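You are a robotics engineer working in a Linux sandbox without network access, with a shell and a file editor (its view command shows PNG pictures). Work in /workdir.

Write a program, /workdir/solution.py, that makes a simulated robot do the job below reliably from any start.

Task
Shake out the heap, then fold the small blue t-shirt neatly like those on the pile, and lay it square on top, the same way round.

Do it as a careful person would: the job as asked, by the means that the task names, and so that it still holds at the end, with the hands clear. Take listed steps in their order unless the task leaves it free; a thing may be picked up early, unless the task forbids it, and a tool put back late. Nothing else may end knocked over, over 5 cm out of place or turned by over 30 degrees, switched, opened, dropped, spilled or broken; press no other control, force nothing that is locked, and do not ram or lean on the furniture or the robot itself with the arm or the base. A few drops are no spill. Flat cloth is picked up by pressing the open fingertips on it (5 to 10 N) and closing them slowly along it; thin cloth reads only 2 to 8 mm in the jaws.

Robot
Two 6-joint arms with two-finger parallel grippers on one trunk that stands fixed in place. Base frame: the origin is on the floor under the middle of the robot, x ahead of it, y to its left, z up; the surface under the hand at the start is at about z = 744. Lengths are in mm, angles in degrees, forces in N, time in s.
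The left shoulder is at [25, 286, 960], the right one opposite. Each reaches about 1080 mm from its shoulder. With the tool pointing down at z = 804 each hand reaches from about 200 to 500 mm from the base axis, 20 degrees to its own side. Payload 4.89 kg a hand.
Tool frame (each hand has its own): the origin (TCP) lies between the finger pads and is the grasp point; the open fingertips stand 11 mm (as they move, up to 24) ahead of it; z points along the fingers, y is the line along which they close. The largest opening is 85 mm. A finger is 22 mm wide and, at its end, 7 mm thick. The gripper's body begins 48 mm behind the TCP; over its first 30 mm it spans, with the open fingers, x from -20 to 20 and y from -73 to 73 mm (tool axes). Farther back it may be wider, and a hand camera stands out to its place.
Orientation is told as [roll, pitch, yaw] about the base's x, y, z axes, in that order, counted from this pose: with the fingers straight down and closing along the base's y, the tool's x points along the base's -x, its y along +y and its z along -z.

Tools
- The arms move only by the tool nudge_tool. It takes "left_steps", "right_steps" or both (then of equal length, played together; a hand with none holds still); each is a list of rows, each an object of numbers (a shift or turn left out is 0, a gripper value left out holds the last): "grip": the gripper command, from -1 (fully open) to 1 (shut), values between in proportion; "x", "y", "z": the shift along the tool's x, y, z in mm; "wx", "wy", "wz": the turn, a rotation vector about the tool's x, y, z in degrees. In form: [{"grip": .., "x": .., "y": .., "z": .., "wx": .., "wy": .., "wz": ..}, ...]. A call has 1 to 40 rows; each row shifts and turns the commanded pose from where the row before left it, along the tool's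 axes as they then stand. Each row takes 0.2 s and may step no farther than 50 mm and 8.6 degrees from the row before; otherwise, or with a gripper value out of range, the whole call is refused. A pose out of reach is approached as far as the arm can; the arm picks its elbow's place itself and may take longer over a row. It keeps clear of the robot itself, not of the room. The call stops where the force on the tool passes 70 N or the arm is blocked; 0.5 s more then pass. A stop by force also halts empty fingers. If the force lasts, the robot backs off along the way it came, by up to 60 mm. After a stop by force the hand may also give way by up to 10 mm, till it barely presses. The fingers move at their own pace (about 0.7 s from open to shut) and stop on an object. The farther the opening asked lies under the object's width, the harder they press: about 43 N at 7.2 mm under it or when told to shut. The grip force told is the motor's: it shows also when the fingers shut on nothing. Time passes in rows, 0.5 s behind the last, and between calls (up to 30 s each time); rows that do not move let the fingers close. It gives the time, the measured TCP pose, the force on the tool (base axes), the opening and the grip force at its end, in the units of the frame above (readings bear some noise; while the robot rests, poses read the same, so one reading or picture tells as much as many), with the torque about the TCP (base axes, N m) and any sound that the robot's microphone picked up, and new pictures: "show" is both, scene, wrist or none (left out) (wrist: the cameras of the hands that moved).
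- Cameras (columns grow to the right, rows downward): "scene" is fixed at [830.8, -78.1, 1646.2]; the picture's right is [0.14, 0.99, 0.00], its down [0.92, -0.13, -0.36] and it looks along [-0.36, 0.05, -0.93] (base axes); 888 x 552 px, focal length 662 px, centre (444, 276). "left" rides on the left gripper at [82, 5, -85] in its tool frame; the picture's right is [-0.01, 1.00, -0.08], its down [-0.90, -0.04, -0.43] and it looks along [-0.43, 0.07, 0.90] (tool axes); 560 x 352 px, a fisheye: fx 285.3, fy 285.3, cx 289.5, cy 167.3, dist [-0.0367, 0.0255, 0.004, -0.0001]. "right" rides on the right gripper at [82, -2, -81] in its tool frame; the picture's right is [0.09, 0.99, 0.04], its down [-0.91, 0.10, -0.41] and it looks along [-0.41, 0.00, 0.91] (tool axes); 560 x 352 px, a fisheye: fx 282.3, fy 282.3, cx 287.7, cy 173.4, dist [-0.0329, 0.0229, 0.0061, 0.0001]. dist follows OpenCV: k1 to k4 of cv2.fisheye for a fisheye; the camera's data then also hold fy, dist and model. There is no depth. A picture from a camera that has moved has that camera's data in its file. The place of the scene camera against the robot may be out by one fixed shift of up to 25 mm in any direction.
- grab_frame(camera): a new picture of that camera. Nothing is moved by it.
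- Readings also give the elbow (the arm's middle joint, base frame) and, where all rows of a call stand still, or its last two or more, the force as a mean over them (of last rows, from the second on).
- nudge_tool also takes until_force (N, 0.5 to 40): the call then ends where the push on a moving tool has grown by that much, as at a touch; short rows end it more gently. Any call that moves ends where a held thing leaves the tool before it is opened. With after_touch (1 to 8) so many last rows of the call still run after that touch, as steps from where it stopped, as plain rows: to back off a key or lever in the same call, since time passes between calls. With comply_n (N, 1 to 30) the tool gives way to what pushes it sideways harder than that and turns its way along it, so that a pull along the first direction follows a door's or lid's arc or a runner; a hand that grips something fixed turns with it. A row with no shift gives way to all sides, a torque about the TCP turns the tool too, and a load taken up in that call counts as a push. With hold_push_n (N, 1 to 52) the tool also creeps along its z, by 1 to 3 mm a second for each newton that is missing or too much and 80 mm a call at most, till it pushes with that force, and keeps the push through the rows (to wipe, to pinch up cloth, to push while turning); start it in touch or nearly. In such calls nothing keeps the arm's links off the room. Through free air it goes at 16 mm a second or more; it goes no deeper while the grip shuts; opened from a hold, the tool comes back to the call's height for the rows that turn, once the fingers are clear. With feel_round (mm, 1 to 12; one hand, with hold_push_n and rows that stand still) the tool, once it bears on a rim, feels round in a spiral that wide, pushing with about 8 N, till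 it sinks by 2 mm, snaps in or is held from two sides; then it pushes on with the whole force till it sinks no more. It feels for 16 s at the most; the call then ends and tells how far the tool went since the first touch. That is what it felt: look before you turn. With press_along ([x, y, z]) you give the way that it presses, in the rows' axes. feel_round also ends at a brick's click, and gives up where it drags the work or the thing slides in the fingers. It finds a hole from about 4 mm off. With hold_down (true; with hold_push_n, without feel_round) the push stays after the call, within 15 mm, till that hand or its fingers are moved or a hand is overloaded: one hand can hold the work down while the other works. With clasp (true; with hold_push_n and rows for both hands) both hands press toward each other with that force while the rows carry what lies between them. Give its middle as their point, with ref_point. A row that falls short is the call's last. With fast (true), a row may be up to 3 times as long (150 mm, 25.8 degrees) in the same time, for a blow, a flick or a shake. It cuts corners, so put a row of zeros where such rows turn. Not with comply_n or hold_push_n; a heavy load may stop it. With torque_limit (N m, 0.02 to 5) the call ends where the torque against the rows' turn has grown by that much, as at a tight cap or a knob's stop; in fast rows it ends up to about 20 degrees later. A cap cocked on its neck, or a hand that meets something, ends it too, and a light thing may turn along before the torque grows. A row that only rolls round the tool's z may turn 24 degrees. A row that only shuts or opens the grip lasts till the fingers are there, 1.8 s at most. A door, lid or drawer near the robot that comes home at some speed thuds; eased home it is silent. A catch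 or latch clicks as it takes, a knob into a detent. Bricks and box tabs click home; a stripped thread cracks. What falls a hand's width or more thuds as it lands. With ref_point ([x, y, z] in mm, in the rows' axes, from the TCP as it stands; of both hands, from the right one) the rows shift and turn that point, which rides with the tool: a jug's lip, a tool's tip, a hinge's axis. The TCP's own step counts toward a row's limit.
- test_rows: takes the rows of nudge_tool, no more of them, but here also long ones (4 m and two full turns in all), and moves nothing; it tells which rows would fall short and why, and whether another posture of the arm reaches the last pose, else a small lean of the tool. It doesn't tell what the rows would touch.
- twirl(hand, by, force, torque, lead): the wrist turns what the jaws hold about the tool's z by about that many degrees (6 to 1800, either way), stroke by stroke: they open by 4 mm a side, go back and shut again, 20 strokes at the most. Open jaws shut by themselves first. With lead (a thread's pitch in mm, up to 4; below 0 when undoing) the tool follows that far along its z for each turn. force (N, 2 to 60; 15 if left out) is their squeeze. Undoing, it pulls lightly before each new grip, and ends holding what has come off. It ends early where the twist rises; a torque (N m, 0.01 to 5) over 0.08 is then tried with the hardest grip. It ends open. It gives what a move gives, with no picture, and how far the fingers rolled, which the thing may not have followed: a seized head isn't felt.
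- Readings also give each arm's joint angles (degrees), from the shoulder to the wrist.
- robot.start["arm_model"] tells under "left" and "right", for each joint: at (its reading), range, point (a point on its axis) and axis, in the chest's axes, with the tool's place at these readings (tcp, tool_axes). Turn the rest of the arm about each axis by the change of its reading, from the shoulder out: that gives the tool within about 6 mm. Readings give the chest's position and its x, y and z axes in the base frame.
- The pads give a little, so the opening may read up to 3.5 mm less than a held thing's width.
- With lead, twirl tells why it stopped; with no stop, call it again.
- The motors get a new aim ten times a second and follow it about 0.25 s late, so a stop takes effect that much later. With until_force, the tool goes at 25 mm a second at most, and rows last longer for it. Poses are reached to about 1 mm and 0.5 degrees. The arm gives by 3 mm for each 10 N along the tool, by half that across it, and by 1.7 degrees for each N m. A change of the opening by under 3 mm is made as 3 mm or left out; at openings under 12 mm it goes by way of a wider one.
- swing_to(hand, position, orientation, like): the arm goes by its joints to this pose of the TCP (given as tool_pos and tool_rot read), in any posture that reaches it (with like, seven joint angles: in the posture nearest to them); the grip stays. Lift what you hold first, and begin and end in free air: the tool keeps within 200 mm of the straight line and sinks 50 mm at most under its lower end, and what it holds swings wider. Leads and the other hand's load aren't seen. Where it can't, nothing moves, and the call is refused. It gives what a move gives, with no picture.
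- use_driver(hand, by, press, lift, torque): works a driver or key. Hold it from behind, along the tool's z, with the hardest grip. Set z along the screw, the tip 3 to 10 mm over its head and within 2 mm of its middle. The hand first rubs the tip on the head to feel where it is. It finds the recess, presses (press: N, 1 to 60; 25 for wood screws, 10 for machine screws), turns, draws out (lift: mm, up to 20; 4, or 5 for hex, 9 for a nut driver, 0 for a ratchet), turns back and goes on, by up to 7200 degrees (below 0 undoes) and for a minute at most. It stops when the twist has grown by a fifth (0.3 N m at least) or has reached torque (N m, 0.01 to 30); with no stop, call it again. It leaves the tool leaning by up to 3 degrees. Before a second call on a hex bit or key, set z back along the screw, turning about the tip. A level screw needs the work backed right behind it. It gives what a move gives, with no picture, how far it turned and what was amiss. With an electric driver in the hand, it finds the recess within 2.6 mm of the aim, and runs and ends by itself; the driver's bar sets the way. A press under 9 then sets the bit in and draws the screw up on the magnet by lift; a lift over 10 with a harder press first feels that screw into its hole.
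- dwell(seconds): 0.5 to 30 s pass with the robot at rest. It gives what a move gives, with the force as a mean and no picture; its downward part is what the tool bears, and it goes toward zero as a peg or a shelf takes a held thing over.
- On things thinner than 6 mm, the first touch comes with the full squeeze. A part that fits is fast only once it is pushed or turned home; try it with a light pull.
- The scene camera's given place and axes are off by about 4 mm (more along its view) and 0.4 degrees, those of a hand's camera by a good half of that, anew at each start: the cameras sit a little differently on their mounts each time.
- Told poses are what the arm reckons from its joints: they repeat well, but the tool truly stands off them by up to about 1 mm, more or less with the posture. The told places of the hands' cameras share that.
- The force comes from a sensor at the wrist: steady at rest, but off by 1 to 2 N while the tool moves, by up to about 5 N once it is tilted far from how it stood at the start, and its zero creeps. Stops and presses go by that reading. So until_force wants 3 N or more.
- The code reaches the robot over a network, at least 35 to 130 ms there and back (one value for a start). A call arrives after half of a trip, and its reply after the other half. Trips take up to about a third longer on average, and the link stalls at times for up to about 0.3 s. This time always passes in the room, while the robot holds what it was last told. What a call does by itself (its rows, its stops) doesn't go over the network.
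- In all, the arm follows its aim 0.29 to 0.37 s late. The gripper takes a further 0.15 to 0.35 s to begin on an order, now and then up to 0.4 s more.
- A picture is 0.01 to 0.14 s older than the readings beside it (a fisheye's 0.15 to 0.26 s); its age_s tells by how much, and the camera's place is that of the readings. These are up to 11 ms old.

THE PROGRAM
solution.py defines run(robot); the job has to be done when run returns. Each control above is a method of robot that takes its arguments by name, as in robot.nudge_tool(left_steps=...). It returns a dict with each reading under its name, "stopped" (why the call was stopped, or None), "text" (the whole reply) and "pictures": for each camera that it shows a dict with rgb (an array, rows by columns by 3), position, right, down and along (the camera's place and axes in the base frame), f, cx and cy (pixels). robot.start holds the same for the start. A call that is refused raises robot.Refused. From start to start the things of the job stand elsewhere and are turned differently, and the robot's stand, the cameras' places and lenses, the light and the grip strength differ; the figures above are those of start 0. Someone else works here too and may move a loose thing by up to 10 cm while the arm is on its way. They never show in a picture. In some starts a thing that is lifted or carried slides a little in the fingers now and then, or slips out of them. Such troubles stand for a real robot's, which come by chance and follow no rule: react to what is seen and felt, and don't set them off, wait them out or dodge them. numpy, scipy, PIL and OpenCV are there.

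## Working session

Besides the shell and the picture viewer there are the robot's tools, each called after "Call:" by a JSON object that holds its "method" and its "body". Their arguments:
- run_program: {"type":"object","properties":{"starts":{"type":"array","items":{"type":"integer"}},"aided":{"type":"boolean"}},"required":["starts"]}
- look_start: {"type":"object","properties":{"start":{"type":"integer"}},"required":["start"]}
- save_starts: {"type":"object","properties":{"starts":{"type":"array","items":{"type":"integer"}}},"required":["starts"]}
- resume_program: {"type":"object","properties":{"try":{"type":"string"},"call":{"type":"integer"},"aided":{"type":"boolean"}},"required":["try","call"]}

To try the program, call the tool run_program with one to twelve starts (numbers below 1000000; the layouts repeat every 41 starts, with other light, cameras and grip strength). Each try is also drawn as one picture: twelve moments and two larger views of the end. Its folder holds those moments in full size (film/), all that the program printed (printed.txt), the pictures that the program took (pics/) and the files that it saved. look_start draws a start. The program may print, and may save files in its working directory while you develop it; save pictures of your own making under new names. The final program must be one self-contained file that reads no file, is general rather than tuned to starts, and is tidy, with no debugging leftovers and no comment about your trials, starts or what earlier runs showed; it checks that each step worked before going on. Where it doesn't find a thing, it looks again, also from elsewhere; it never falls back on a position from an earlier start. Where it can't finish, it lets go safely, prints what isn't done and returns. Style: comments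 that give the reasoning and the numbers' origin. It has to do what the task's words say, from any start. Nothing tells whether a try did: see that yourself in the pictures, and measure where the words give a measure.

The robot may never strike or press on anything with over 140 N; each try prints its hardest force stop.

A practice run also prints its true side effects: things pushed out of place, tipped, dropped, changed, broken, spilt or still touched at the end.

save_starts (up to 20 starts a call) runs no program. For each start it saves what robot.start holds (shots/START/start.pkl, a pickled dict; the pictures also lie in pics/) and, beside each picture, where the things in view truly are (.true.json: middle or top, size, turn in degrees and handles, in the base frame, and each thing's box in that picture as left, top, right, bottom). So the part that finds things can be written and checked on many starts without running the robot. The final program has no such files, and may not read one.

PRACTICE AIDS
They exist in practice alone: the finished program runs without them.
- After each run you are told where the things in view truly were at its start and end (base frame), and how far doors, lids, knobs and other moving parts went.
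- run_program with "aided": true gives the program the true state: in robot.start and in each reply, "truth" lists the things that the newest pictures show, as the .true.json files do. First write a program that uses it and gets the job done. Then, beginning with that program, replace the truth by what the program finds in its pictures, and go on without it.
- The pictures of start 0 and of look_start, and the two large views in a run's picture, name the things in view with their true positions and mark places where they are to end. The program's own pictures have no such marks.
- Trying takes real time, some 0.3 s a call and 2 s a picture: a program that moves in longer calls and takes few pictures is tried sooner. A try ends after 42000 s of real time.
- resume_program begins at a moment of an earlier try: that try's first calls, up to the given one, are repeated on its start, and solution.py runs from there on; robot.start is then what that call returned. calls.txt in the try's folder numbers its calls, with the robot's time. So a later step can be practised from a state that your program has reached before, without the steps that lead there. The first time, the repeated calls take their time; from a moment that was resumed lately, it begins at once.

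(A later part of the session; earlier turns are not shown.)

```bash
cd /workdir; cat src/k_fold.py; cat dev/e8.py
```

```text
# ---------------------------------------------------------------- folding and stacking

FLAP_LAYING = Laying([(365, 360), (350, 325), (45, 45), (0, 12)],
                     [(-15, -200), (-15, 205), (230, 205), (230, -40), (320, -110), (150, -245)],
                     [(161, 190, 50), (161, -100, 95), (144, 196, 0), (0, 196, 0)], range(-30, 16, 5))
LOOP = 6.0  # a folded edge ends this far inside its line, as the cloth bends in a loop


def demand(what, **limits):
    """Raises unless each measure, given as (value, least, most), is within its limits."""
    missed = [f"{name} {value:.0f}" for name, (value, least, most) in limits.items() if not least <= value <= most]
    if missed:
        raise Trouble(f"{what} ({', '.join(missed)})")


class Folder(Spreader):
    """Folds like the pile: both sides behind, then in half with the collar on top."""

    def fold_over(self, choices, inward, opening, sweep):
        """Pinches edges, closing along inward, and follows the first pair of tracks in reach.
        What comes after a track's arch is done with open jaws."""
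        for tracks in choices:
            plan = self.plan_carry(dict(enumerate(tracks)), dict(enumerate(map(heading, inward))), (0, -20, 20))
            if plan:
                self.pinch(plan[1], BOTH, opening, 16, sweep * inward)
                self.lay(plan[1][2:], BOTH, 150, 1 + len(tracks[LEFT]) - len(SHARES))
                return
        raise OutOfReach("the fold is out of reach")

    def fold_first_side(self, shirt, hem, yoke):
        """Lifted by its fold line, the side falls against the back. The shirt is laid face down.
        Gives it and its folded edge, which heads for the collar."""
        half = VARIANT["half"]
        left = shirt.nearest(hem.place([0, half])) + 11 * toward(hem.angle)
        right = yoke.place([-35, half + 3])
        trail = turned(unit(right - left), 90)
        plan = cheapest(self.pair_plans(left, right, [heading(trail)] * 2, trail, FLAP_LAYING, (0, -25, 25)))
        self.pinch(plan.lift, BOTH, 32, 12)
        self.expected = plan.site.place([140, 0])
        self.play(np.vstack([plan.lift[2:], plan.down[:1]]))
        self.lay(plan.down[1:], BOTH, 180)

        shirt, held = self.look_again(4), Frame(plan.site.origin, plan.site.angle - 90)
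        along, aside = held.local(shirt.rim).T
        fold = np.argsort(np.where(abs(along) < 165, aside, np.inf))[:160]
        slope, offset = np.polyfit(along[fold], aside[fold], 1)
        edge = Frame(held.place([0, offset]), held.angle + np.degrees(np.arctan(slope)))
        collar = min((edge.local(frame.origin) for misfit, frame in shirt.matches(COLLAR) if misfit < 3),
                     key=lambda place: norm(place - [230, half]), default=np.zeros(2))
        demand("the first fold is uneven", bend=(np.ptp(aside[fold] - slope * along[fold]), 0, 22),
               collar=(collar[1], half - 20, half + 10), span=(np.ptp(aside), HALF_SPAN, HALF_SPAN + half + 25))
        return shirt, edge, collar[1]

    def look_again(self, *how):
        shirt = self.find_shirt(*how)
        if not shirt:
            raise Trouble("the shirt is not in view")
        return shirt

    def fold_second_side(self, shirt, edge, collar):
        """Lays hem corner and sleeve over, so that the collar is left in the middle. Gives the strip."""
        v = VARIANT
        rim, points = edge.local(shirt.rim), edge.local(shirt.points)
        corner, tip = rim[(rim @ [-1, 1]).argmax()], rim[rim[:, 1].argmax()]
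        line = np.clip(2 * collar, self.pile.width - 14, self.pile.width) + LOOP
        lines = [min(line, corner[1] - 64), line]  # a narrower flap springs open again
        grips, inward, spins = np.array([corner + [13, -12], tip + [0, -v["tipin"]]]), np.array([[0, -1.0], [0, -1]]), [0, 0]
        if v["cuff"]:
            sleeve = points[points[:, 1] > rim[:, 1].max() - 85]
            inward[1], spins[1] = toward(-56), -68  # the sleeve slopes by 34 degrees
            grips[1] = sleeve.mean(0) + (((sleeve - sleeve.mean(0)) @ inward[1]).min() + 12) * inward[1]
        goals = np.c_[grips[:, 0], 2 * np.array(lines) - grips[:, 1] + 4]
        over = toward(edge.angle - 90)
        self.expected = edge.place([15, line / 2])
        self.fold_over(([arch(grip, goal, 18, -30 * SHARES ** 2 * over, spin, top)
                         for grip, goal, spin, top in zip(edge.place(grips), edge.place(goals), spins, (0.42, low))]
                        for low in (0.35, 0.25, 0.17)), turned(inward, edge.angle), 32, 0)

        strip = Oblong(self.look_again(10), edge.angle)
        demand("the second fold is uneven", width=(strip.width, self.pile.width - 24, self.pile.width + 12),
               length=(strip.length, LENGTH - 25, LENGTH + 45), taper=(strip.taper, -25, 25), bulge=(strip.bulge, 0, 14))
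        return strip

    def fold_in_half(self, strip):
        """Lays the shoulders onto the hem. Gives the packet."""
        v = VARIANT
        self.expected, back = strip.place([-strip.length / 4, 0]), -toward(strip.angle)
        lanes = np.array([[0, 18 - strip.width / 2], [0, strip.width / 2 - 18]])
        slide = v["hopen"] / 2 - v["hsweep"]
        grips = strip.place([strip.edge(lane, [1, 0]) - [v["hinge"] - slide, 0] for lane in lanes])
        goals = strip.place(lanes + [np.mean([strip.edge(lane, [-1, 0])[0] for lane in lanes]) + v["hinge"] + slide + v["short"], 0])

        def tracks(tilt, brush):
            # The open fingers brush on over what they held, which lays it flat.
            return [np.vstack([arch(grip, goal, 22, (tilt * (1 - SHARES) - 25 * SHARES ** 2) * back),
                               [*goal + brush * back, 24, 0, 0, 0]])[:len(SHARES) + bool(brush)] for grip, goal in zip(grips, goals)]

        self.fold_over([tracks(v["htilt"], v["brush"]), tracks(0, v["brush"]), tracks(0, 0)], np.array([back, back]), v["hopen"], v["hsweep"])
        packet = Oblong(self.look_again(18, 380, True), strip.angle + 180)
        self.check_packet("the folded shirt is not neat", packet)
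        return packet

    def check_packet(self, what, packet):
        """Compares with the pile. The print shows whether the front is centred and the collar lies flat."""
        def to_collar(oblong):
            return oblong.length / 2 - np.percentile(oblong.printed[:, 0], 95)

        demand(what, print=(100 * len(packet.printed) / len(self.pile.printed), 60, 170))
        demand(what, length=(packet.length - self.pile.length, -22, 20), width=(packet.width - self.pile.width, -20, 20),
               taper=(packet.taper, -35, 35), bulge=(packet.bulge, 0, 14), fill=(100 * packet.fill, 86, 102),
               aside=(packet.printed[:, 1].mean() - self.pile.printed[:, 1].mean(), -15, 15),
               collar=(to_collar(packet) - to_collar(self.pile), -15, 22))

    def stack(self, packet):
        """Pinched through all layers at both sides, the packet can't fall open and is carried like a tray."""
        v = VARIANT
        self.pile, self.pile_top = self.find_pile(self.pile.origin)
        sides, along = np.array([[0, 1.0], [0, -1]]), packet.length / 2 - v["back"]
        grips = np.array([packet.edge([along, 0], side) - v["inset"] * side for side in sides])
        inward, hang = turned(-sides, packet.angle), packet.length - v["back"]
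        arc = [(hang * (1 - toward(a)[0]) + v["drag"] * bool(a), self.pile_top + 14 + hang * toward(a)[1]) for a in np.linspace(v["droop"], 0, 4)]
        site = Frame(self.pile.place(grips.mean(0)), self.pile.angle + 180)
        plan = cheapest(self.pair_plans(*packet.place(grips), list(map(heading, inward)), -toward(packet.angle),
                                        Laying([(arc[0][0], self.pile_top + hang + 30), *arc], lean=0), (0, -20, 20),
                                        site=site, leans=v["tilt"] * inward, peel=30))
        self.pinch(plan.lift, BOTH, v["opening"], 24, v["sweep"] * inward, 8)
        self.play(np.vstack([plan.lift[2:], plan.down[:1]]), 120)
        self.check_hold(BOTH)
        if self.pile_moved():
            raise Trouble("the pile has been moved")
        self.expected = self.pile.origin
        self.lay(plan.down[1:], BOTH, 80)

        stack, top = self.find_pile(self.pile.origin, self.pile_top + 15)
        demand("the shirt is not square on the pile", height=(top - self.pile_top, 10, 65),
               overhang=(self.from_pile(stack.place(stack.rim)).max(), 0, 22),
               offset=(norm(stack.place(stack.printed.mean(0)) - self.pile.place(packet.printed.mean(0))), 0, 20))


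def run(robot):
    job = Folder(robot, TABLE_GUESS)
    try:
        job.prepare()
        for _ in range(ATTEMPTS):
            try:
                strip = job.fold_second_side(*job.fold_first_side(*job.lay_flat()))
                job.stack(job.fold_in_half(strip))
                print("The shirt lies folded on the pile.")
                return
            except Trouble as trouble:
                job.recover(trouble)
        print("Not done: the shirt is not folded neatly on the pile.")
    except (Trouble, robot.Refused) as trouble:
        job.set_jaws(BOTH, LET_GO)
        print(f"Not done: the shirt is not folded and stacked, as {trouble}.")
ATTEMPTS=3
VARIANT=dict(half=89,tipin=18,cuff=0,hopen=32,hsweep=0,hinge=26,short=6,htilt=0,brush=32,back=70,inset=24,sweep=14,tilt=25,opening=44,droop=35,drag=0,press=0)
OPT=dict(cuff=[0,1],hsweep=[0,0,16,16],htilt=[0,0,8,8],hinge=[26,32,26],brush=[32]*8+[0]*4,back=[65,80,55],drag=[0,0,0,15,15,15],inset=[24,24,18,24],sweep=[14,14,8,20])
LENIENT+=['not neat','not square']
def sides(b,c,h=150): dump('side',cams=[b.aim_camera(np.array([*(c+d),b.table+h+50]),l) for d,l in(([0,230],(-20,-55)),([230,60],(-70,-10)))])
wrapm(Folder,'fold_second_side',after=lambda s,r,*a:tr(s,'strip',r))
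_fh=Folder.fold_in_half
def _fh2(b,strip):
    o=_fh(b,strip); tr(b,'packet',o)
    if VARIANT['press']:
        for y in(-52,0,52):
            b.travel([[*o.place([20-o.length/2,y]),b.table+70,0,0,wrap(2*o.angle)/2],PARKED],opening={LEFT:30.}); b.play([b.shifted([LEFT],-45*UP)])
            b.play([b.shifted([LEFT],-45*UP)],speed=25,until_force=18); b.robot.dwell(seconds=1); b.play([b.shifted([LEFT],70*UP)])
        o=Oblong(b.look_again(18,380),o.angle); b.check_packet('pressed not neat',o); tr(b,'pressed',o)
    return o
Folder.fold_in_half=_fh2
def _done(b,r,packet):
    tr(b,'result',b.pile); sides(b,b.pile.origin); log('DONE',b.reply['clock'])
    if VARIANT['pluck']:
        s=b.find_shirt(); b.draw_out_by_rim(s,s.tips() if s else []); b.find_pile(b.pile.origin); tr(b,'result',b.pile)
wrapm(Folder,'stack',after=_done)
wrapm(Looker,'pile_moved',after=lambda b,r:tr(b,'over',Frame(b.aim[:,:2].mean(0),heading(b.aim[0]-b.aim[1])-90)))
class _Late(Exception): pass
def _late(s,*a):
    if s.reply['clock']>400: raise _Late()
wrapm(Folder,'find_hem',before=_late)
_run=run
def run(robot):
    h=int(abs(robot.start['left_tool_pos'][0])*10+abs(robot.start['left_tool_pos'][1])*10); k=_KEYS.get(h,h)
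    VARIANT.update({n:v[k%len(v)] for n,v in OPT.items()},press=k in(9,14,19),pluck=k in(8,13)); log(k,VARIANT); _note(robot.start)
    try: _run(robot)
    except _Late: log('LATE')
```

```bash
cd /workdir; cat src/b_arm.py src/e_view.py src/f_shirt.py
```

```text
# ---------------------------------------------------------------- the arms
# A hand's pose is six numbers: the place of the shut fingertips, the lean of the
# fingers toward x and y (degrees), and the spin about the vertical.

TIP = 24.0  # shut fingertips ahead of the TCP
# Link sizes from robot.start["arm_model"]; the left arm mirrors the right one.
ARM_BASE = np.array([60.0, -420.0, 960.0])
UPPER_ARM, FOREARM, SHOULDER_OUT, WRIST_OUT, WRIST, HAND = 425.0, 392.0, 138.0, 134.0, 100.0, 242.3
# Capsules: foot, shoulder, upper arm, elbow, forearm, two wrist housings, gripper,
# knuckles, fingers, camera. They touch about where test_rows says that the links meet.
LINK_RADII = np.array([65.0, 62, 50, 62, 42, 44, 44, 44, 24, 14, 26])


def tool_axes(pose):
    flat = np.reshape(pose, (-1, 6))
    lean = Rotation.from_rotvec(flat[:, [4, 3, 5]] * [1, -1, 0], degrees=True)
    spin = Rotation.from_rotvec(flat[:, 5:] * UP, degrees=True)
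    return ((lean * spin).as_matrix() @ DOWN).reshape(np.shape(pose)[:-1] + (3, 3))


def pose_of(tcp, axes, spin_near):
    z = axes[:, 2]
    lean = unit(z[:2]) * np.degrees(np.arccos(np.clip(-z[2], -1, 1)))
    rest = DOWN @ tool_axes([0, 0, 0, *lean, 0]).T @ axes @ DOWN
    return np.array([*(tcp + TIP * z), *lean, spin_near + wrap(heading(rest[:, 0]) - spin_near)])


def posture(hand, poses):
    """Inverse kinematics, elbow up. Gives the capsules' ends (n, 11, 2, 3) and the
    room left to each limit of the arm (mm or degrees, negative when past it)."""
    mirror = np.array([1.0, 1.0 if hand == RIGHT else -1.0, 1.0])
    x, y, z = np.moveaxis(tool_axes(poses), -1, 0) * mirror
    tcp = poses[:, :3] * mirror - TIP * z
    head = tcp - HAND * z
    out = head - ARM_BASE
    radius = norm(out[:, :2])
    pan = np.arctan2(out[:, 1], out[:, 0]) - np.arcsin(np.minimum(WRIST_OUT / radius, 1))
    ahead = np.stack([np.cos(pan), np.sin(pan), 0 * pan], -1)
    side = np.cross(UP, ahead)
    link = unit(np.cross(z, side))
    wrist2 = head - WRIST * link
    wrist1 = wrist2 - WRIST_OUT * side
    far, high = dot(wrist1 - ARM_BASE, ahead), wrist1[:, 2] - ARM_BASE[2]
    reach = np.hypot(far, high)
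    bend = np.arccos(np.clip((reach ** 2 - UPPER_ARM ** 2 - FOREARM ** 2)
                             / (2 * UPPER_ARM * FOREARM), -1, 1))
    lift = np.arctan2(far, high) - np.arctan2(FOREARM * np.sin(bend),
                                              UPPER_ARM + FOREARM * np.cos(bend))
    base = ARM_BASE + 0 * tcp
    elbow = base + UPPER_ARM * (np.sin(lift)[:, None] * ahead + np.cos(lift)[:, None] * UP)
    pitch = np.degrees(lift + bend + np.arctan2(link[:, 2], dot(link, ahead)))
    swing = np.degrees(np.arcsin(dot(z, side)))
    about = np.degrees(pan) - mirror[1] * poses[:, 5]
    roll = about + wrap(np.degrees(np.arctan2(dot(np.cross(x, link), z), -dot(link, x))) - about)
    ends = np.array([
        (base - 150 * UP, base), (base, base + 180 * side),
        (base + SHOULDER_OUT * side, elbow + SHOULDER_OUT * side), (elbow + 180 * side, elbow),
        (elbow, wrist1), (wrist1 - 12 * side, wrist2), (wrist2 - 20 * link, head),
        (head - 20 * z, tcp - 110 * z), (tcp - 60 * z - 45 * y, tcp - 60 * z + 45 * y),
        (tcp - 50 * z, tcp + 10 * z), (tcp - 95 * z - 45 * x, tcp - 92 * z + 84 * x)])
    room = np.stack([806 - reach, reach - 215, radius - 230, pitch + 55, 260 - pitch,
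                     65 - abs(swing), 168 - abs(roll), np.degrees(lift) + 40], -1)
    return np.moveaxis(ends, 2, 0) * mirror, room


def gaps(ends_a, radii_a, ends_b, radii_b):
    """For each capsule of a, its distance to the nearest capsule of b."""
    a, b = ends_a[..., :, None, :, :], ends_b[..., None, :, :, :]
    u, v = a[..., 1, :] - a[..., 0, :], b[..., 1, :] - b[..., 0, :]
    w = a[..., 0, :] - b[..., 0, :]
    uu, uv, vv, uw, vw = dot(u, u), dot(u, v), dot(v, v), dot(u, w), dot(v, w)
    s = np.clip((uv * vw - vv * uw) / (uu * vv - uv ** 2 + 1e-6), 0, 1)
    t = np.clip((uv * s + vw) / vv, 0, 1)
    s = np.clip((uv * t - uw) / uu, 0, 1)
    return (norm(w + s[..., None] * u - t[..., None] * v) - radii_b).min(-1) - radii_a


class Planner:
    """Bends a two-handed path until both arms keep clear of each other and the room."""

    FIXED = 1e3  # weight of a number that must stay as given

    def __init__(self, table):
        self.table = table
        self.airer = None

    def shortfall(self, path):
        """By how much each margin is missed at each of the (n, 2, 6) poses."""
        arms = [posture(hand, path[:, hand]) for hand in (LEFT, RIGHT)]
        apart = gaps(arms[LEFT][0][:, 1:], LINK_RADII[1:], arms[RIGHT][0][:, 3:], LINK_RADII[3:])
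        room = [apart - np.where(LINK_RADII[1:] >= 50, 55, 35)]
        for ends, limits in arms:
            over = (ends[..., 2].min(-1) - LINK_RADII - self.table)[:, [5, 7, 8, 10]]
            room += [limits, over - [70, 45, 12, 35],
                     gaps(ends[:, 6:], LINK_RADII[6:], ends[:, :3], LINK_RADII[:3]) - 40]
            if self.airer:
                points = np.linspace(ends[:, 3:, 0], ends[:, 3:, 1], 9) - [*self.airer.origin, self.table]
                room.append(airer_distance(turned(points, -self.airer.angle)).min(0) - LINK_RADII[3:] - 50)
        return np.maximum(-np.concatenate(room, -1), 0)

    def worst(self, path):
        """The largest shortfall along a path, between its poses too."""
        return self.shortfall(np.linspace(path[:-1], path[1:], 6).reshape(-1, 2, 6)).max()

    def refine(self, path, wish, weight, level=None, evenness=1.0):
        """Damped least squares on the distance from the wish, on unevenness and on missed
        margins. level is {pose number: hands whose jaws must slant as wished}.
        Gives the path, its cost and its largest shortfall."""
        n = len(path)
        free = (weight < self.FIXED).ravel()
        steps = np.diff(np.eye(n), axis=0)
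        stiff = np.kron(steps.T @ steps, np.diag(np.tile([0.04, 0.04, 0.04, 0.3, 0.3, 0.2], 2) ** 2))
        stiff = evenness ** 2 * stiff + np.diag(np.where(free, weight.ravel(), 0) ** 2)
        levelled, slant = np.zeros((n, 2)), tool_axes(wish)[..., 2, 1]
        for index, hands in (level or {}).items():
            levelled[index, hands] = 100.0

        def faults(paths):
            short = self.shortfall(paths.reshape(-1, 2, 6)).reshape(paths.shape[:-2] + (-1,))
            return np.concatenate([short, levelled * (tool_axes(paths)[..., 2, 1] - slant)], -1)

        def cost(x, fault):
            return (fault ** 2).sum() + (x - wish).ravel() @ stiff @ (x - wish).ravel()

        fault, damping = faults(path), 0.03
        now = cost(path, fault)
        for _ in range(40 if free.any() else 0):
            slope = (faults(path + 0.05 * np.eye(12).reshape(12, 1, 2, 6)) - fault) / 0.05
            hessian = stiff.copy()
            for i in range(n):
                hessian[12 * i:12 * i + 12, 12 * i:12 * i + 12] += slope[:, i] @ slope[:, i].T
            gradient = dot(slope, fault).T.ravel() + stiff @ (path - wish).ravel()
            hessian, step, gain = hessian[np.ix_(free, free)], np.zeros(12 * n), 0.0
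            while gain <= 0 and damping < 1e3:
                step[free] = np.linalg.solve(hessian + damping * np.eye(free.sum()), -gradient[free])
                trial = path + step.reshape(path.shape) * min(1, 25 / (abs(step).max() + 1e-9))
                trial_fault = faults(trial)
                gain = now - cost(trial, trial_fault)
                damping *= 0.3 if gain > 0 else 5
            if gain > 0:
                path, fault, now = trial, trial_fault, now - gain
            if gain <= 0.002 * now:
                break
        return path, now, abs(fault).max()


# ---------------------------------------------------------------- the table from above

CELL = 2.0  # mm a cell of the top view
CORNER = np.array([150.0, -300.0])  # base-frame place of its first cell
CELLS = (480, 680)


def to_cell(points):
    return (np.asarray(points)[..., :2] - CORNER) / CELL


def blueness(rgb):
    """Above zero on blue and teal cloth, below on wood, whatever the brightness."""
    r, g, b = np.moveaxis(cv2.GaussianBlur(rgb.astype(np.float32), (0, 0), 0.7), -1, 0)
    return (b - r) / (r + g + b + 30)


class TopView:
    """Pictures laid onto a level plane, less what the arms hide."""

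    def __init__(self, shots, height):
        self.points = np.moveaxis(np.indices(CELLS), 0, -1) * CELL + CORNER
        plane = np.dstack([self.points, np.full(CELLS, height)])
        best = np.zeros(CELLS, np.float32)
        self.rgb = np.zeros(CELLS + (3,), np.uint8)
        for cam, poses in shots:
            pixels = project(cam, plane)
            quality = sample(self.clear_part(cam, poses), pixels)
            self.rgb[quality > best] = sample(cam["rgb"], pixels)[quality > best]
            best = np.maximum(best, quality)
        self.seen = best > 2
        self.blue = blueness(self.rgb)
        self.wood = np.median(self.blue[self.seen & (self.blue < 0.03)])

    @staticmethod
    def clear_part(cam, poses):
        """For each pixel, its distance from the picture's rim and from the arms."""
        clear = np.zeros(cam["rgb"].shape[:2], np.uint8)
        clear[1:-1, 1:-1] = 1
        balls = []
        for hand in (LEFT, RIGHT):
            ends, axes = posture(hand, poses[hand][None])[0][0], tool_axes(poses[hand])
            links = list(zip(ends, LINK_RADII))
            if norm(cam["position"] - poses[hand, :3]) < 200:  # its own hand: only the open fingers show
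                links = links[:7] + [(poses[hand, :3] + np.array(ends) * [1, side, 1] @ axes.T, radius)
                                     for side in (-1, 1) for ends, radius in
                                     (([[0, 47, -20], [0, 50, -55]], 15), ([[0, 72, -60], [0, 30, -68]], 19))]
            balls += [(centre, radius) for (a, b), radius in links for centre in np.linspace(a, b, 12)]
        for centre, radius in balls:
            size = 1.1 * cam["f"] * np.arcsin(min(1, radius / norm(centre - cam["position"])))
            cv2.circle(clear, tuple(map(int, project(cam, centre))), int(size), 0, -1)
        return cv2.distanceTransform(clear, cv2.DIST_L2, 3)

    def cloths(self, without=None):
        """Masks of the blue things, with their prints filled in; without are points round one to leave out."""
        sure = self.seen & (self.blue > 0.06)
        if sure.sum() < 500:
            return []
        mask = self.seen & (self.blue > max(0.0, (self.wood + np.median(self.blue[sure])) / 2))
        if without is not None:
            hull = cv2.convexHull(to_cell(without)[:, ::-1].round().astype(np.int32))
            mask = cv2.fillConvexPoly(mask.astype(np.uint8), hull, 0) > 0
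        labels, count = ndi.label(ndi.binary_fill_holes(ndi.binary_opening(mask)))
        return [labels == i + 1 for i in range(count) if (sure & (labels == i + 1)).sum() * CELL ** 2 > 6000]


def parted(mask):
    """Things that touch, cut apart where they are joined by less than 90 mm."""
    cores, count = ndi.label(ndi.distance_transform_edt(mask) * CELL > 45)
    owner = cores[tuple(ndi.distance_transform_edt(cores == 0, return_distances=False, return_indices=True))]
    return [mask & (owner == i + 1) for i in range(count)] or [mask]


def with_print(mask):
    """A print that runs over a folded edge leaves a deep bay in the mask, which is filled here."""
    hull = cv2.fillConvexPoly(np.zeros(CELLS, np.uint8), cv2.convexHull(np.argwhere(mask)[:, ::-1]), 1) > 0
    bays = ndi.binary_opening(hull & ~mask)
    return ndi.binary_fill_holes(mask | ndi.binary_propagation(bays & (ndi.distance_transform_edt(hull) * CELL > 45), mask=bays))


def outline(mask):
    """A mask's rim as base-frame points 2 mm apart, anticlockwise from above."""
    rim = max(cv2.findContours(mask.astype(np.uint8), cv2.RETR_EXTERNAL, cv2.CHAIN_APPROX_NONE)[0], key=len)
    rim = ndi.gaussian_filter1d(rim[:, 0, ::-1] * CELL + CORNER, 1.0, axis=0, mode="wrap")
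    return resampled(rim if cv2.contourArea(rim.astype(np.float32), True) > 0 else rim[::-1], 2.0)


def resampled(loop, spacing):
    loop = np.vstack([loop, loop[:1]])
    run = np.concatenate([[0], np.cumsum(norm(np.diff(loop, axis=0)))])
    at = np.linspace(0, run[-1], int(run[-1] / spacing), endpoint=False)
    return np.stack([np.interp(at, run, loop[:, k]) for k in (0, 1)], -1)


# ---------------------------------------------------------------- the shirt

def stroke(corners):
    """A stretch of outline as complex points 2 mm apart."""
    corners = np.array(corners, float) @ [1, 1j]
    run = np.concatenate([[0], np.cumsum(abs(np.diff(corners)))])
    return np.interp(np.linspace(0, run[-1], int(run[-1] / 2) + 1), run, corners)


def both_sides(half):
    return [(along, -aside) for along, aside in half[:0:-1]] + half


# The cut of the shirt, measured on pictures of it lying flat: first along it toward
# the collar, then to the left. Both stretches run anticlockwise, as outlines do.
LENGTH, HALF_BODY, HALF_SPAN = 430.0, 156.0, 247.0
NECKLINE = [(-14, 0), (-12, 22), (-7, 42), (0, 54), (-10, 64)]
YOKE = stroke(both_sides(NECKLINE + [(-31, 108)]))
COLLAR = stroke(both_sides(NECKLINE + [(-14, 72)]))
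HEM = stroke(both_sides([(0, 0), (0, -HALF_BODY), (110, -HALF_BODY)]))


class Cloth:
    """One blue thing in a top view."""

    def __init__(self, view, mask):
        self.points = view.points[mask]
        self.middle = self.points.mean(0)
        self.area = mask.sum() * CELL ** 2
        self.rim = outline(mask)
        self.whole = view.seen[ndi.binary_dilation(mask, iterations=2)].all()
        self.printed = view.points[ndi.binary_erosion(mask) & (view.blue < 0.25 * np.median(view.blue[mask]))]
        self.print_area = len(self.printed) * CELL ** 2

    def nearest(self, point):
        return self.rim[norm(self.rim - point).argmin()]

    def inward(self, point):
        return unit(self.points[norm(self.points - point) < 45].mean(0) - point)

    def ends(self):
        """The two points of the rim that are farthest apart."""
        apart = norm(self.rim[:, None] - self.rim)
        return self.rim[list(np.unravel_index(apart.argmax(), apart.shape))]

    def tips(self):
        """Points of the rim that stick out, the boldest first."""
        radius = norm(self.rim - self.middle)
        bold = radius - 0.6 * ndi.gaussian_filter1d(radius, 25, mode="wrap")
        peaks = np.flatnonzero(bold == ndi.maximum_filter1d(bold, 25, mode="wrap"))
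        return self.rim[peaks[np.argsort(-bold[peaks])]]

    def matches(self, part):
        """Where a stretch of the cut fits the rim: (misfit in mm, frame), the best first."""
        rim, tree, shape = self.rim @ [1, 1j], cKDTree(self.rim), part - part.mean()

        def laid_on(points):
            middle = points.mean(-1, keepdims=True)
            turn = np.exp(1j * np.angle((points - middle) @ shape.conj()))[..., None]
            return middle + turn * shape, turn

        stretches = rim[(np.arange(len(rim))[:, None] + np.arange(len(part))) % len(rim)]
        rough = abs(laid_on(stretches)[0] - stretches).mean(1)
        found = []
        for points in stretches[rough == ndi.minimum_filter1d(rough, 21, mode="wrap")]:
            for _ in range(25):
                laid, (turn,) = laid_on(points)
                misfit, closest = tree.query(np.c_[laid.real, laid.imag])
                points = rim[closest]
            origin = laid[0] - turn * part[0]
            found.append((np.sqrt(np.mean(misfit ** 2)), Frame([origin.real, origin.imag], np.angle(turn, deg=True))))
        return sorted(found, key=lambda match: match[0])


class Oblong(Frame):
    """A folded shirt: its frame lies midway between its ends and sides and heads for the collar."""

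    def __init__(self, cloth, rough_angle):
        # Chords along a rectangle's four sides all point one way once their angles are taken fourfold.
        chords = turned(np.roll(cloth.rim, -8, 0) - np.roll(cloth.rim, 8, 0), -rough_angle)
        super().__init__(cloth.middle, rough_angle + np.angle(((chords @ [1, 1j]) ** 4).sum(), deg=True) / 4)
        along, aside = self.local(cloth.rim).T
        self.length, centre = np.ptp(along), (along.min() + along.max()) / 2
        mid = abs(along - centre) < 0.32 * self.length  # the corners are rounded
        left, right = (np.polyfit(along[part] - centre, aside[part], 1)
                       for part in (mid & (aside > aside[mid].mean()), mid & (aside < aside[mid].mean())))
        self.origin = self.place([centre, (left + right)[1] / 2])
        self.angle += np.degrees(np.arctan((left + right)[0] / 2))
        self.width, self.taper = (left - right)[1], (left - right)[0] * self.length
        self.rim, self.printed = self.local(cloth.rim), self.local(cloth.printed)
        self.bulge = abs(self.rim[:, 1]).max() - self.width / 2
        self.fill = cloth.area / (self.length * self.width)

    def edge(self, inside, way):
        """Where the rim is crossed on going that way from a point inside, all in its own frame."""
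        ahead, beside = turned(self.rim - inside, -heading(way)).T
        return inside + np.median(ahead[np.argsort(abs(beside) + 1e3 * (ahead < 0))[:9]]) * np.array(way)
```

```bash
cd /workdir; cat src/g_hands.py src/h_look.py src/i_lay.py
```

```text
# ---------------------------------------------------------------- handling cloth

TABLE_GUESS = 744.0  # from the brief; the true height is felt at the start
HOVER = 70.0  # fingertips over the cloth before a pinch and after letting go
LET_GO = 26.0  # an opening that frees the cloth without shoving it
BOTH = [LEFT, RIGHT]


def filled(corners, step=70.0):
    """The poses (..., 6) with more in between, at most step mm or 20 degrees apart."""
    corners = np.array(corners, float)
    poses = [corners[0]]
    for a, b in zip(corners, corners[1:]):
        count = max(norm((b - a)[..., :3]).max() / step, abs(b - a)[..., 3:].max() / 20)
        poses += list(np.linspace(a, b, int(count) + 2)[1:])
    return np.array(poses)


class Handler(Body):
    """Pinching, carrying and laying down cloth."""

    @property
    def table(self):
        return self.planner.table

    def feel_table(self, spot):
        """Touches bare table with the shut left fingers."""
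        self.travel([[*spot, TABLE_GUESS + 30, 0, 0, 0], PARKED], opening={LEFT: 0.0})
        self.play([self.shifted([LEFT], -60 * UP)], speed=15, until_force=5)
        if not self.reply["stopped"]:
            raise Trouble("the table was not felt")
        self.settle()
        self.planner.table = self.aim[LEFT, 2]
        self.play([self.shifted([LEFT], 30 * UP)])

    def plan_carry(self, tracks, closings, twists=(0,)):
        """The best way to pinch and carry. tracks is {hand: (n, 6) wished poses}, with heights
        over the table and spins from that of the pinch, where they start; closings is {hand:
        the heading along which its jaws should close}, give or take one of twists.
        Gives (cost, path) with a hovering pose added at each end, or None."""
        hands = list(tracks)
        count = len(tracks[hands[0]]) + 2
        wish = np.tile([self.aim[LEFT], PARKED], (count, 1, 1))
        weight = np.full(wish.shape, Planner.FIXED)
        for hand, track in tracks.items():
            wish[:, hand] = track[[0, *range(count - 2), -1]] + [0, 0, self.table, 0, 0, 0]
            wish[[0, -1], hand, :3] -= HOVER * tool_axes(track[[0, -1]])[..., 2]
            weight[:, hand, 3:] = [0.04, 0.04, 0.08]  # in the air the hands may lean as they need
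            weight[[1, -2], hand, 3:] = [0.18, 0.18, 0.3]
            weight[:2, hand, 5] = Planner.FIXED
        # The search starts with the right hand leaned out as far as its reach of some 850 mm asks.
        out = wish[:, RIGHT, :2] - ARM_BASE[:2]
        leaned = np.zeros(wish.shape)
        leaned[:, RIGHT, 3:5] = unit(out) * np.clip((norm(out) - 850) / 4 + (wish[:, RIGHT, 2] - self.table) / 15, 0, 50)[:, None]
        choices = [[(spin, twist) for twist in twists for spin in wrap(closings[hand]) + twist + np.arange(-450, 451, 180)
                    if abs(spin + wish[:, hand, 5] - (15, 50)[hand]).max() < 175] for hand in hands]
        tried = []
        for choice in itertools.product(*choices):
            guess = wish.copy()
            guess[:, hands, 5] += [spin for spin, _ in choice]
            # A quick trial on four poses picks the spins worth planning in full.
            few = [1, count // 3, 2 * count // 3, count - 2]
            _, cost, short = self.planner.refine((guess + leaned)[few], guess[few], weight[few], level={0: hands}, evenness=0.3)
            extra = sum(0.1 * twist ** 2 for _, twist in choice) + 0.05 * abs(guess[0] - self.aim)[:, 5].max()
            tried.append((cost + extra + 20 * short, extra, guess))
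        plans = []
        for _, extra, guess in sorted(tried, key=lambda t: t[0])[:5]:
            path, cost, short = self.planner.refine(guess + leaned, guess, weight, level={1: hands})
            way = self.route(self.aim, path[0]) if short < 11 and self.planner.worst(path) < 13 else None
            if way is not None and self.in_reach(np.concatenate([way, path])):
                plans.append((cost + extra, path))
            if len(plans) == 2 or plans and plans[0][0] < 40:
                break
        return min(plans, key=lambda plan: plan[0], default=None)

    def pinch(self, path, hands, opening, height, sweep=np.zeros((2, 2)), push=7):
        """Goes to the first two poses of a planned carry and pinches the cloth there; from that
        height over the table the hands feel their way down. They move by sweep as they close."""
        path = path[:2] - np.pad(sweep, ((0, 0), (0, 4)))
        self.travel(path[0], opening={hand: opening for hand in hands})
        near = path[1].copy()
        near[hands, 2] += height
        self.play([near], speed=150)
        sinking = hands
        while sinking:
            low = self.aim.copy()
            low[sinking, 2] = path[1, sinking, 2] - 4
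            self.play([low], speed=20, until_force=5)
            stop = self.reply["stopped"]
            sinking = [h for h in sinking if len(sinking) > 1 and stop and f"({HANDS[h]}" not in stop
                       and self.aim[h, 2] > path[1, h, 2] + 6]
        widths = np.linspace(opening, 0, int(opening / 8) + 1)[1:]
        swept = self.aim + np.pad(sweep, ((0, 0), (0, 4)))
        shifts, turns = self.steps(np.linspace(self.aim, swept, len(widths) + 1))
        self.send({h: [{**row, **grip_row(width)} for row, width in zip(as_rows(shifts[:, h], turns[:, h]), widths)]
                   + [{}] * 3 * bool(sweep.any()) for h in hands}, hold_push_n=push)
        self.aim = swept
        # The press moved the aim along the fingers: to where they are, plus 2 mm that the arm gives.
        for hand in hands:
            along = tool_axes(self.aim[hand])[:, 2]
            self.aim[hand, :3] += along * ((self.measured() - self.aim)[hand, :3] @ along + 2)
        self.check_hold(hands)

    def check_hold(self, hands):
        if self.reading("grip_width")[hands].min() < 0.8:
            raise Trouble("the cloth is not in the jaws")

    def set_jaws(self, hands, opening):
        self.send({hand: [grip_row(opening)] for hand in hands})


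# ---------------------------------------------------------------- finding things

WORK_MIDDLE = np.array([520.0, 480.0])  # free table that both hands reach


def squareness(cloth):
    return cloth.area / np.prod(cv2.minAreaRect(cloth.rim.astype(np.float32))[1])


class Looker(Handler):
    """Keeps track of the pile and of the shirt, with the left hand's camera."""

    pile = pile_top = expected = scene_shift = None

    def prepare(self):
        """Frees the right arm, then finds the table, the airer, the pile and the heap."""
        self.play([[[560, 400, 1150, 0, 0, 0], self.aim[RIGHT]]])
        # The right hand starts beside or over the airer: it rises and swings about its base.
        turns = np.arange(2.5, 55 - self.reply["right_joint angles"][0], 2.5)
        path = np.tile(self.aim, (len(turns) + 1, 1, 1))
        for pose, turn in zip(path[:, RIGHT], turns):
            pose[:3] = turned(pose[:3] - ARM_BASE, turn) + ARM_BASE + UP * np.interp(turn, [0, 5, 20], [0, 55, 150])
            pose[5] += turn
        path[-1, RIGHT] = PARKED
        self.play(path)
        cams = [*self.robot.start["pictures"].values(), self.aim_camera(np.array([620, 330, 1200]), (-10, -60))]
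        self.feel_table(WORK_MIDDLE)
        self.planner.airer = find_airer(cams, self.table)
        scene = self.scene_shots()
        for at in ([570, 100], [680, 150], [560, 300]):
            cloths = self.things(self.shots(at, 540), 30)
            pile = max((c for c in cloths if c.print_area > 1500), key=squareness, default=None)
            heap = max((c for c in cloths if c is not pile), key=lambda c: c.area, default=None)
            if pile and heap:
                break
        else:
            raise Trouble("the pile and the heap were not both found")
        self.expected = heap.middle
        self.pile, self.pile_top = self.find_pile(pile.middle)
        # The scene camera's place may be out by 25 mm: the pile tells by how much.
        middle = self.pile.place(self.pile.printed.mean(0))
        self.scene_shift = min((c.printed.mean(0) - middle for c in self.things(scene, self.pile_top)
                                if c.print_area > 1500), key=norm, default=None)

    def shots(self, at, height):
        """Two pictures from one eye point over a place; each shows what the fingers hide in the other."""
        eye = np.array([*at, self.table + height])
        return [(self.aim_camera(eye, (lean, 0)), self.aim.copy()) for lean in (-24, 4)]

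    def scene_shots(self):
        return [(self.picture("scene"), self.aim.copy())]

    def things(self, shots, level):
        view = TopView(shots, self.table + level)
        return [Cloth(view, with_print(part)) for mask in view.cloths() for part in parted(mask)]

    def find_pile(self, near, rim_level=None):
        """The pile's outline and its height: that where two lines of sight to the print cross."""
        def pile_in(shots, level):
            found = [c for c in self.things(shots, level) if c.print_area > 1500 and norm(c.middle - near) < 150]
            if not found:
                raise Trouble("no print shows on top of the pile")
            return min(found, key=lambda c: norm(c.middle - near))

        eyes, marks = [], []
        for offset in ([0, 200], [0, 0]):
            shots = self.shots(near + offset, 400)
            pile = pile_in(shots, 40)
            near = pile.middle
            eyes.append(shots[0][0]["position"] - self.table * UP)
            marks.append([*pile.printed.mean(0), 40])
        sights = np.subtract(marks, eyes)
        shares = np.linalg.lstsq(sights.T, eyes[1] - eyes[0], rcond=None)[0]
        top = (eyes[0] + shares[0] * sights[0])[2]
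        pile = pile_in(shots, rim_level or top - 4)
        return Oblong(pile, heading(pile.middle - pile.printed.mean(0))), top

    def from_pile(self, points):
        return norm(np.maximum(abs(self.pile.local(points)) - [self.pile.length / 2, self.pile.width / 2], 0))

    def pile_moved(self):
        """Whether the scene camera sees bare wood where the pile was."""
        if self.scene_shift is None:
            return False
        view = TopView(self.scene_shots(), self.table + self.pile_top)
        inner = np.array([self.pile.length, self.pile.width]) / 2 - [18, 8]
        was = (abs(self.pile.local(view.points - self.scene_shift)) < inner).all(-1)
        return (was & view.seen & (view.blue < 0.6 * view.wood)).sum() * CELL ** 2 > 1000

    def find_shirt(self, level=4.0, height=440, folded=False):
        """The largest blue thing beside the pile, outlined at that level; None if there is none."""
        for nearer, higher in ((20, 0), (70, 80), (0, 140), (20, 100)):
            shots = self.shots(self.expected - [nearer, 0], height + higher)
            view, eye = TopView(shots, self.table + level), shots[0][0]["position"]
            foot = self.pile.place(self.pile.rim * 1.12)  # the shirts under the top one lie a little off
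            top = foot + (foot - eye[:2]) * (self.pile_top - level) / (eye[2] - self.table - self.pile_top)
            mask = max(view.cloths(without=np.vstack([foot, top])), key=np.sum, default=None)
            shirt = None if mask is None else Cloth(view, with_print(mask) if folded else mask)
            self.expected = shirt.middle if shirt else WORK_MIDDLE
            if shirt and shirt.whole:
                break
        return shirt


# ---------------------------------------------------------------- laying with two hands

class Laying:
    """How a shirt that hangs between the hands is laid down. Distances count from where the hands
    end, toward the side where the cloth then lies. course is the hands' way as (distance, height).
    ground lists (distance, toward the left hand) points that must be on free table, later the pairs
    of points that the hands must reach afterwards; angles are the headings allowed from hand to hand."""

    def __init__(self, course, ground=(), later=(), angles=(), lean=30.0):
        self.course, self.lean, self.angles = np.array(course, float), lean, angles
        self.ground = resampled(np.array(ground, float), 50) if ground else None
        self.later = np.reshape(later, (-1, 3))


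# A planned two-handed carry: its poses up to hanging over the site and from there, and the cloth's turn.
Carry = collections.namedtuple("Carry", "cost lift down site turn")


def pair_poses(middles, spans, first_angle):
    """Both hands' poses from those of the point between them, whose spin is the pair's turn."""
    half = np.zeros(middles.shape)
    half[..., :2] = np.moveaxis(toward(first_angle + middles[..., 5]), 0, -1) * np.asarray(spans)[..., None] / 2
    return np.stack([middles + half, middles - half], -2)


SHARES = np.linspace(0, 1, 11)[:, None]


def arch(grip, goal, height, leans, spin=0.0, top=0.42):
    """A hand's track for a fold. On its two straight slopes the lifted cloth hangs plumb,
    so that it doesn't pull at what lies."""
    heights = np.minimum(np.minimum(SHARES, 1 - SHARES), top) * norm(goal - grip) + height * SHARES
    return np.hstack([grip + SHARES * (goal - grip), heights, leans, spin * SHARES])


class Layer(Looker):
    """Picks a shirt up at two points and lays it down anew."""

    def sites(self, laying, span, side):
        """Free places for a laying, the handiest first, as frames at the hands' end."""
        grid = np.array(list(itertools.product(range(310, 800, 20), range(140, 600, 20), laying.angles)), float)

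        def placed(points):
            trails, lines = toward(grid[:, 2] - 90 * side).T[:, None], toward(grid[:, 2]).T[:, None]
            return grid[:, None, :2] + points[:, :1] * trails + points[:, 1:] * lines

        ground = placed(laying.ground)  # the table's near edge runs at x = 220 to 300
        grid = grid[((ground[..., 0] > 295) & (self.from_pile(ground) > 45)).all(1)]
        middles = np.zeros((len(grid), len(laying.course), 6))
        middles[..., :2] = placed(laying.course * [1, 0])
        middles[..., 2], middles[..., 5] = laying.course[:, 1], grid[:, 2:]
        later = np.zeros((len(grid), len(laying.later), 6))
        later[..., :2], later[..., 2] = placed(laying.later), laying.later[:, 2]
        poses = np.concatenate([pair_poses(middles, span, 0.0), later.reshape(len(grid), -1, 2, 6)], 1)
        weight = np.where(poses[0, :, 0, 2] > 20, 0.3, 1)  # in the air, leaning does no harm
        poses[..., 2] += self.table
        poses[..., 5] = [-45, 90]  # the cameras away from each other
        short = norm(self.planner.shortfall(poses.reshape(-1, 2, 6))).reshape(len(grid), -1)
        ranked = grid[np.argsort(norm(weight * short) + 0.4 * abs(grid[:, 2] - np.mean(laying.angles)))]
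        while len(ranked):
            yield Frame(ranked[0, :2], ranked[0, 2] - 90 * side)
            ranked = ranked[norm((ranked - ranked[0]) * [1, 1, 4]) > 50]

    def pair_plans(self, left, right, closings, trail, laying, twists, span=None, site=None, leans=np.zeros((2, 2)), peel=0):
        """Ways to pinch at two points and to lay down with the cloth on the side that trail now
        points to. span is the hands' distance by then, if they are to pull the cloth taut; leans
        are those of the pinch, which then turn with the cloth."""
        angle, apart = 85 + wrap(heading(left - right) - 85), norm(left - right)
        if abs(angle - 85) > 130:  # the arms would cross
            return
        side = np.sign(trail @ toward(angle - 90))
        for frame in [site] if site else itertools.islice(self.sites(laying, span or apart, side), 6):
            swing = 85 + wrap(frame.angle + 90 * side - 85) - angle
            course = np.array([[*frame.place([d, 0]), h, 0, 0, swing] for d, h in laying.course])
            course[-1, 3:5] = laying.lean * toward(frame.angle)
            start = np.array([*(left + right) / 2, 0, 0, 0, 0])
            # Rising over the cloth peels it off the table instead of dragging it.
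            top = np.array([*start[:2] + peel * trail,
                            course[0, 2], 0, 0, 0])
            lift = filled([start, top, course[0]] if site else [start, course[0]])
            middles = np.vstack([lift, filled(course)[1:]])
            poses = pair_poses(middles, np.where(np.arange(len(middles)) < len(lift), apart, span or apart), angle)
            poses[..., 3:5] += [turned(leans, turn) for turn in middles[:, 5]]
            plan = self.plan_carry({h: poses[:, h] for h in BOTH}, dict(zip(BOTH, closings)), twists)
            if plan:
                yield Carry(plan[0], plan[1][:len(lift) + 1], plan[1][len(lift) + 1:], frame, swing)
                if plan[0] < 300:
                    return

    def lay(self, path, hands, speed=225.0, after=1):
        """Follows the path and lets go that many poses before its end."""
        self.play(path[:-after], speed)
        self.check_hold(hands)
        self.set_jaws(hands, LET_GO)
        self.play(path[-after:], speed)

    def recover(self, trouble):
        """What a hand still holds is lowered onto free table, and the hands rise."""
        print(f"Trying anew: {trouble}.")
        self.settle()
        holding = [h for h in BOTH if 0.8 < self.reading("grip_width")[h] < 20]
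        high = self.aim[holding, 2].max(initial=0) - self.table
        if high > 100:
            goal = np.array([[600, 750, self.table + 300, 0, 0, 0], PARKED])
            goal[holding] = self.aim[holding]
            goal[holding, :3] += [520, 400 - 60 * (RIGHT in holding), self.table + 40] - self.aim[holding, :3].mean(0)
            goal = self.planner.refine(goal[None], goal[None], np.full((1, 2, 6), 0.1))[0][0]
            with contextlib.suppress(Trouble):
                self.travel(goal)
            self.expected = self.aim[holding, :2].mean(0)
        self.set_jaws(BOTH, LET_GO)
        self.play([self.shifted(self.aim[:, 2] < self.table + 130, 60 * UP)])
        if self.pile_moved():
            self.pile, self.pile_top = self.find_pile(self.pile.origin)


def cheapest(plans):
    plan = min(plans, key=lambda plan: plan.cost, default=None)
    if plan is None:
        raise OutOfReach("the shirt is out of the two hands' reach")
    return plan
```

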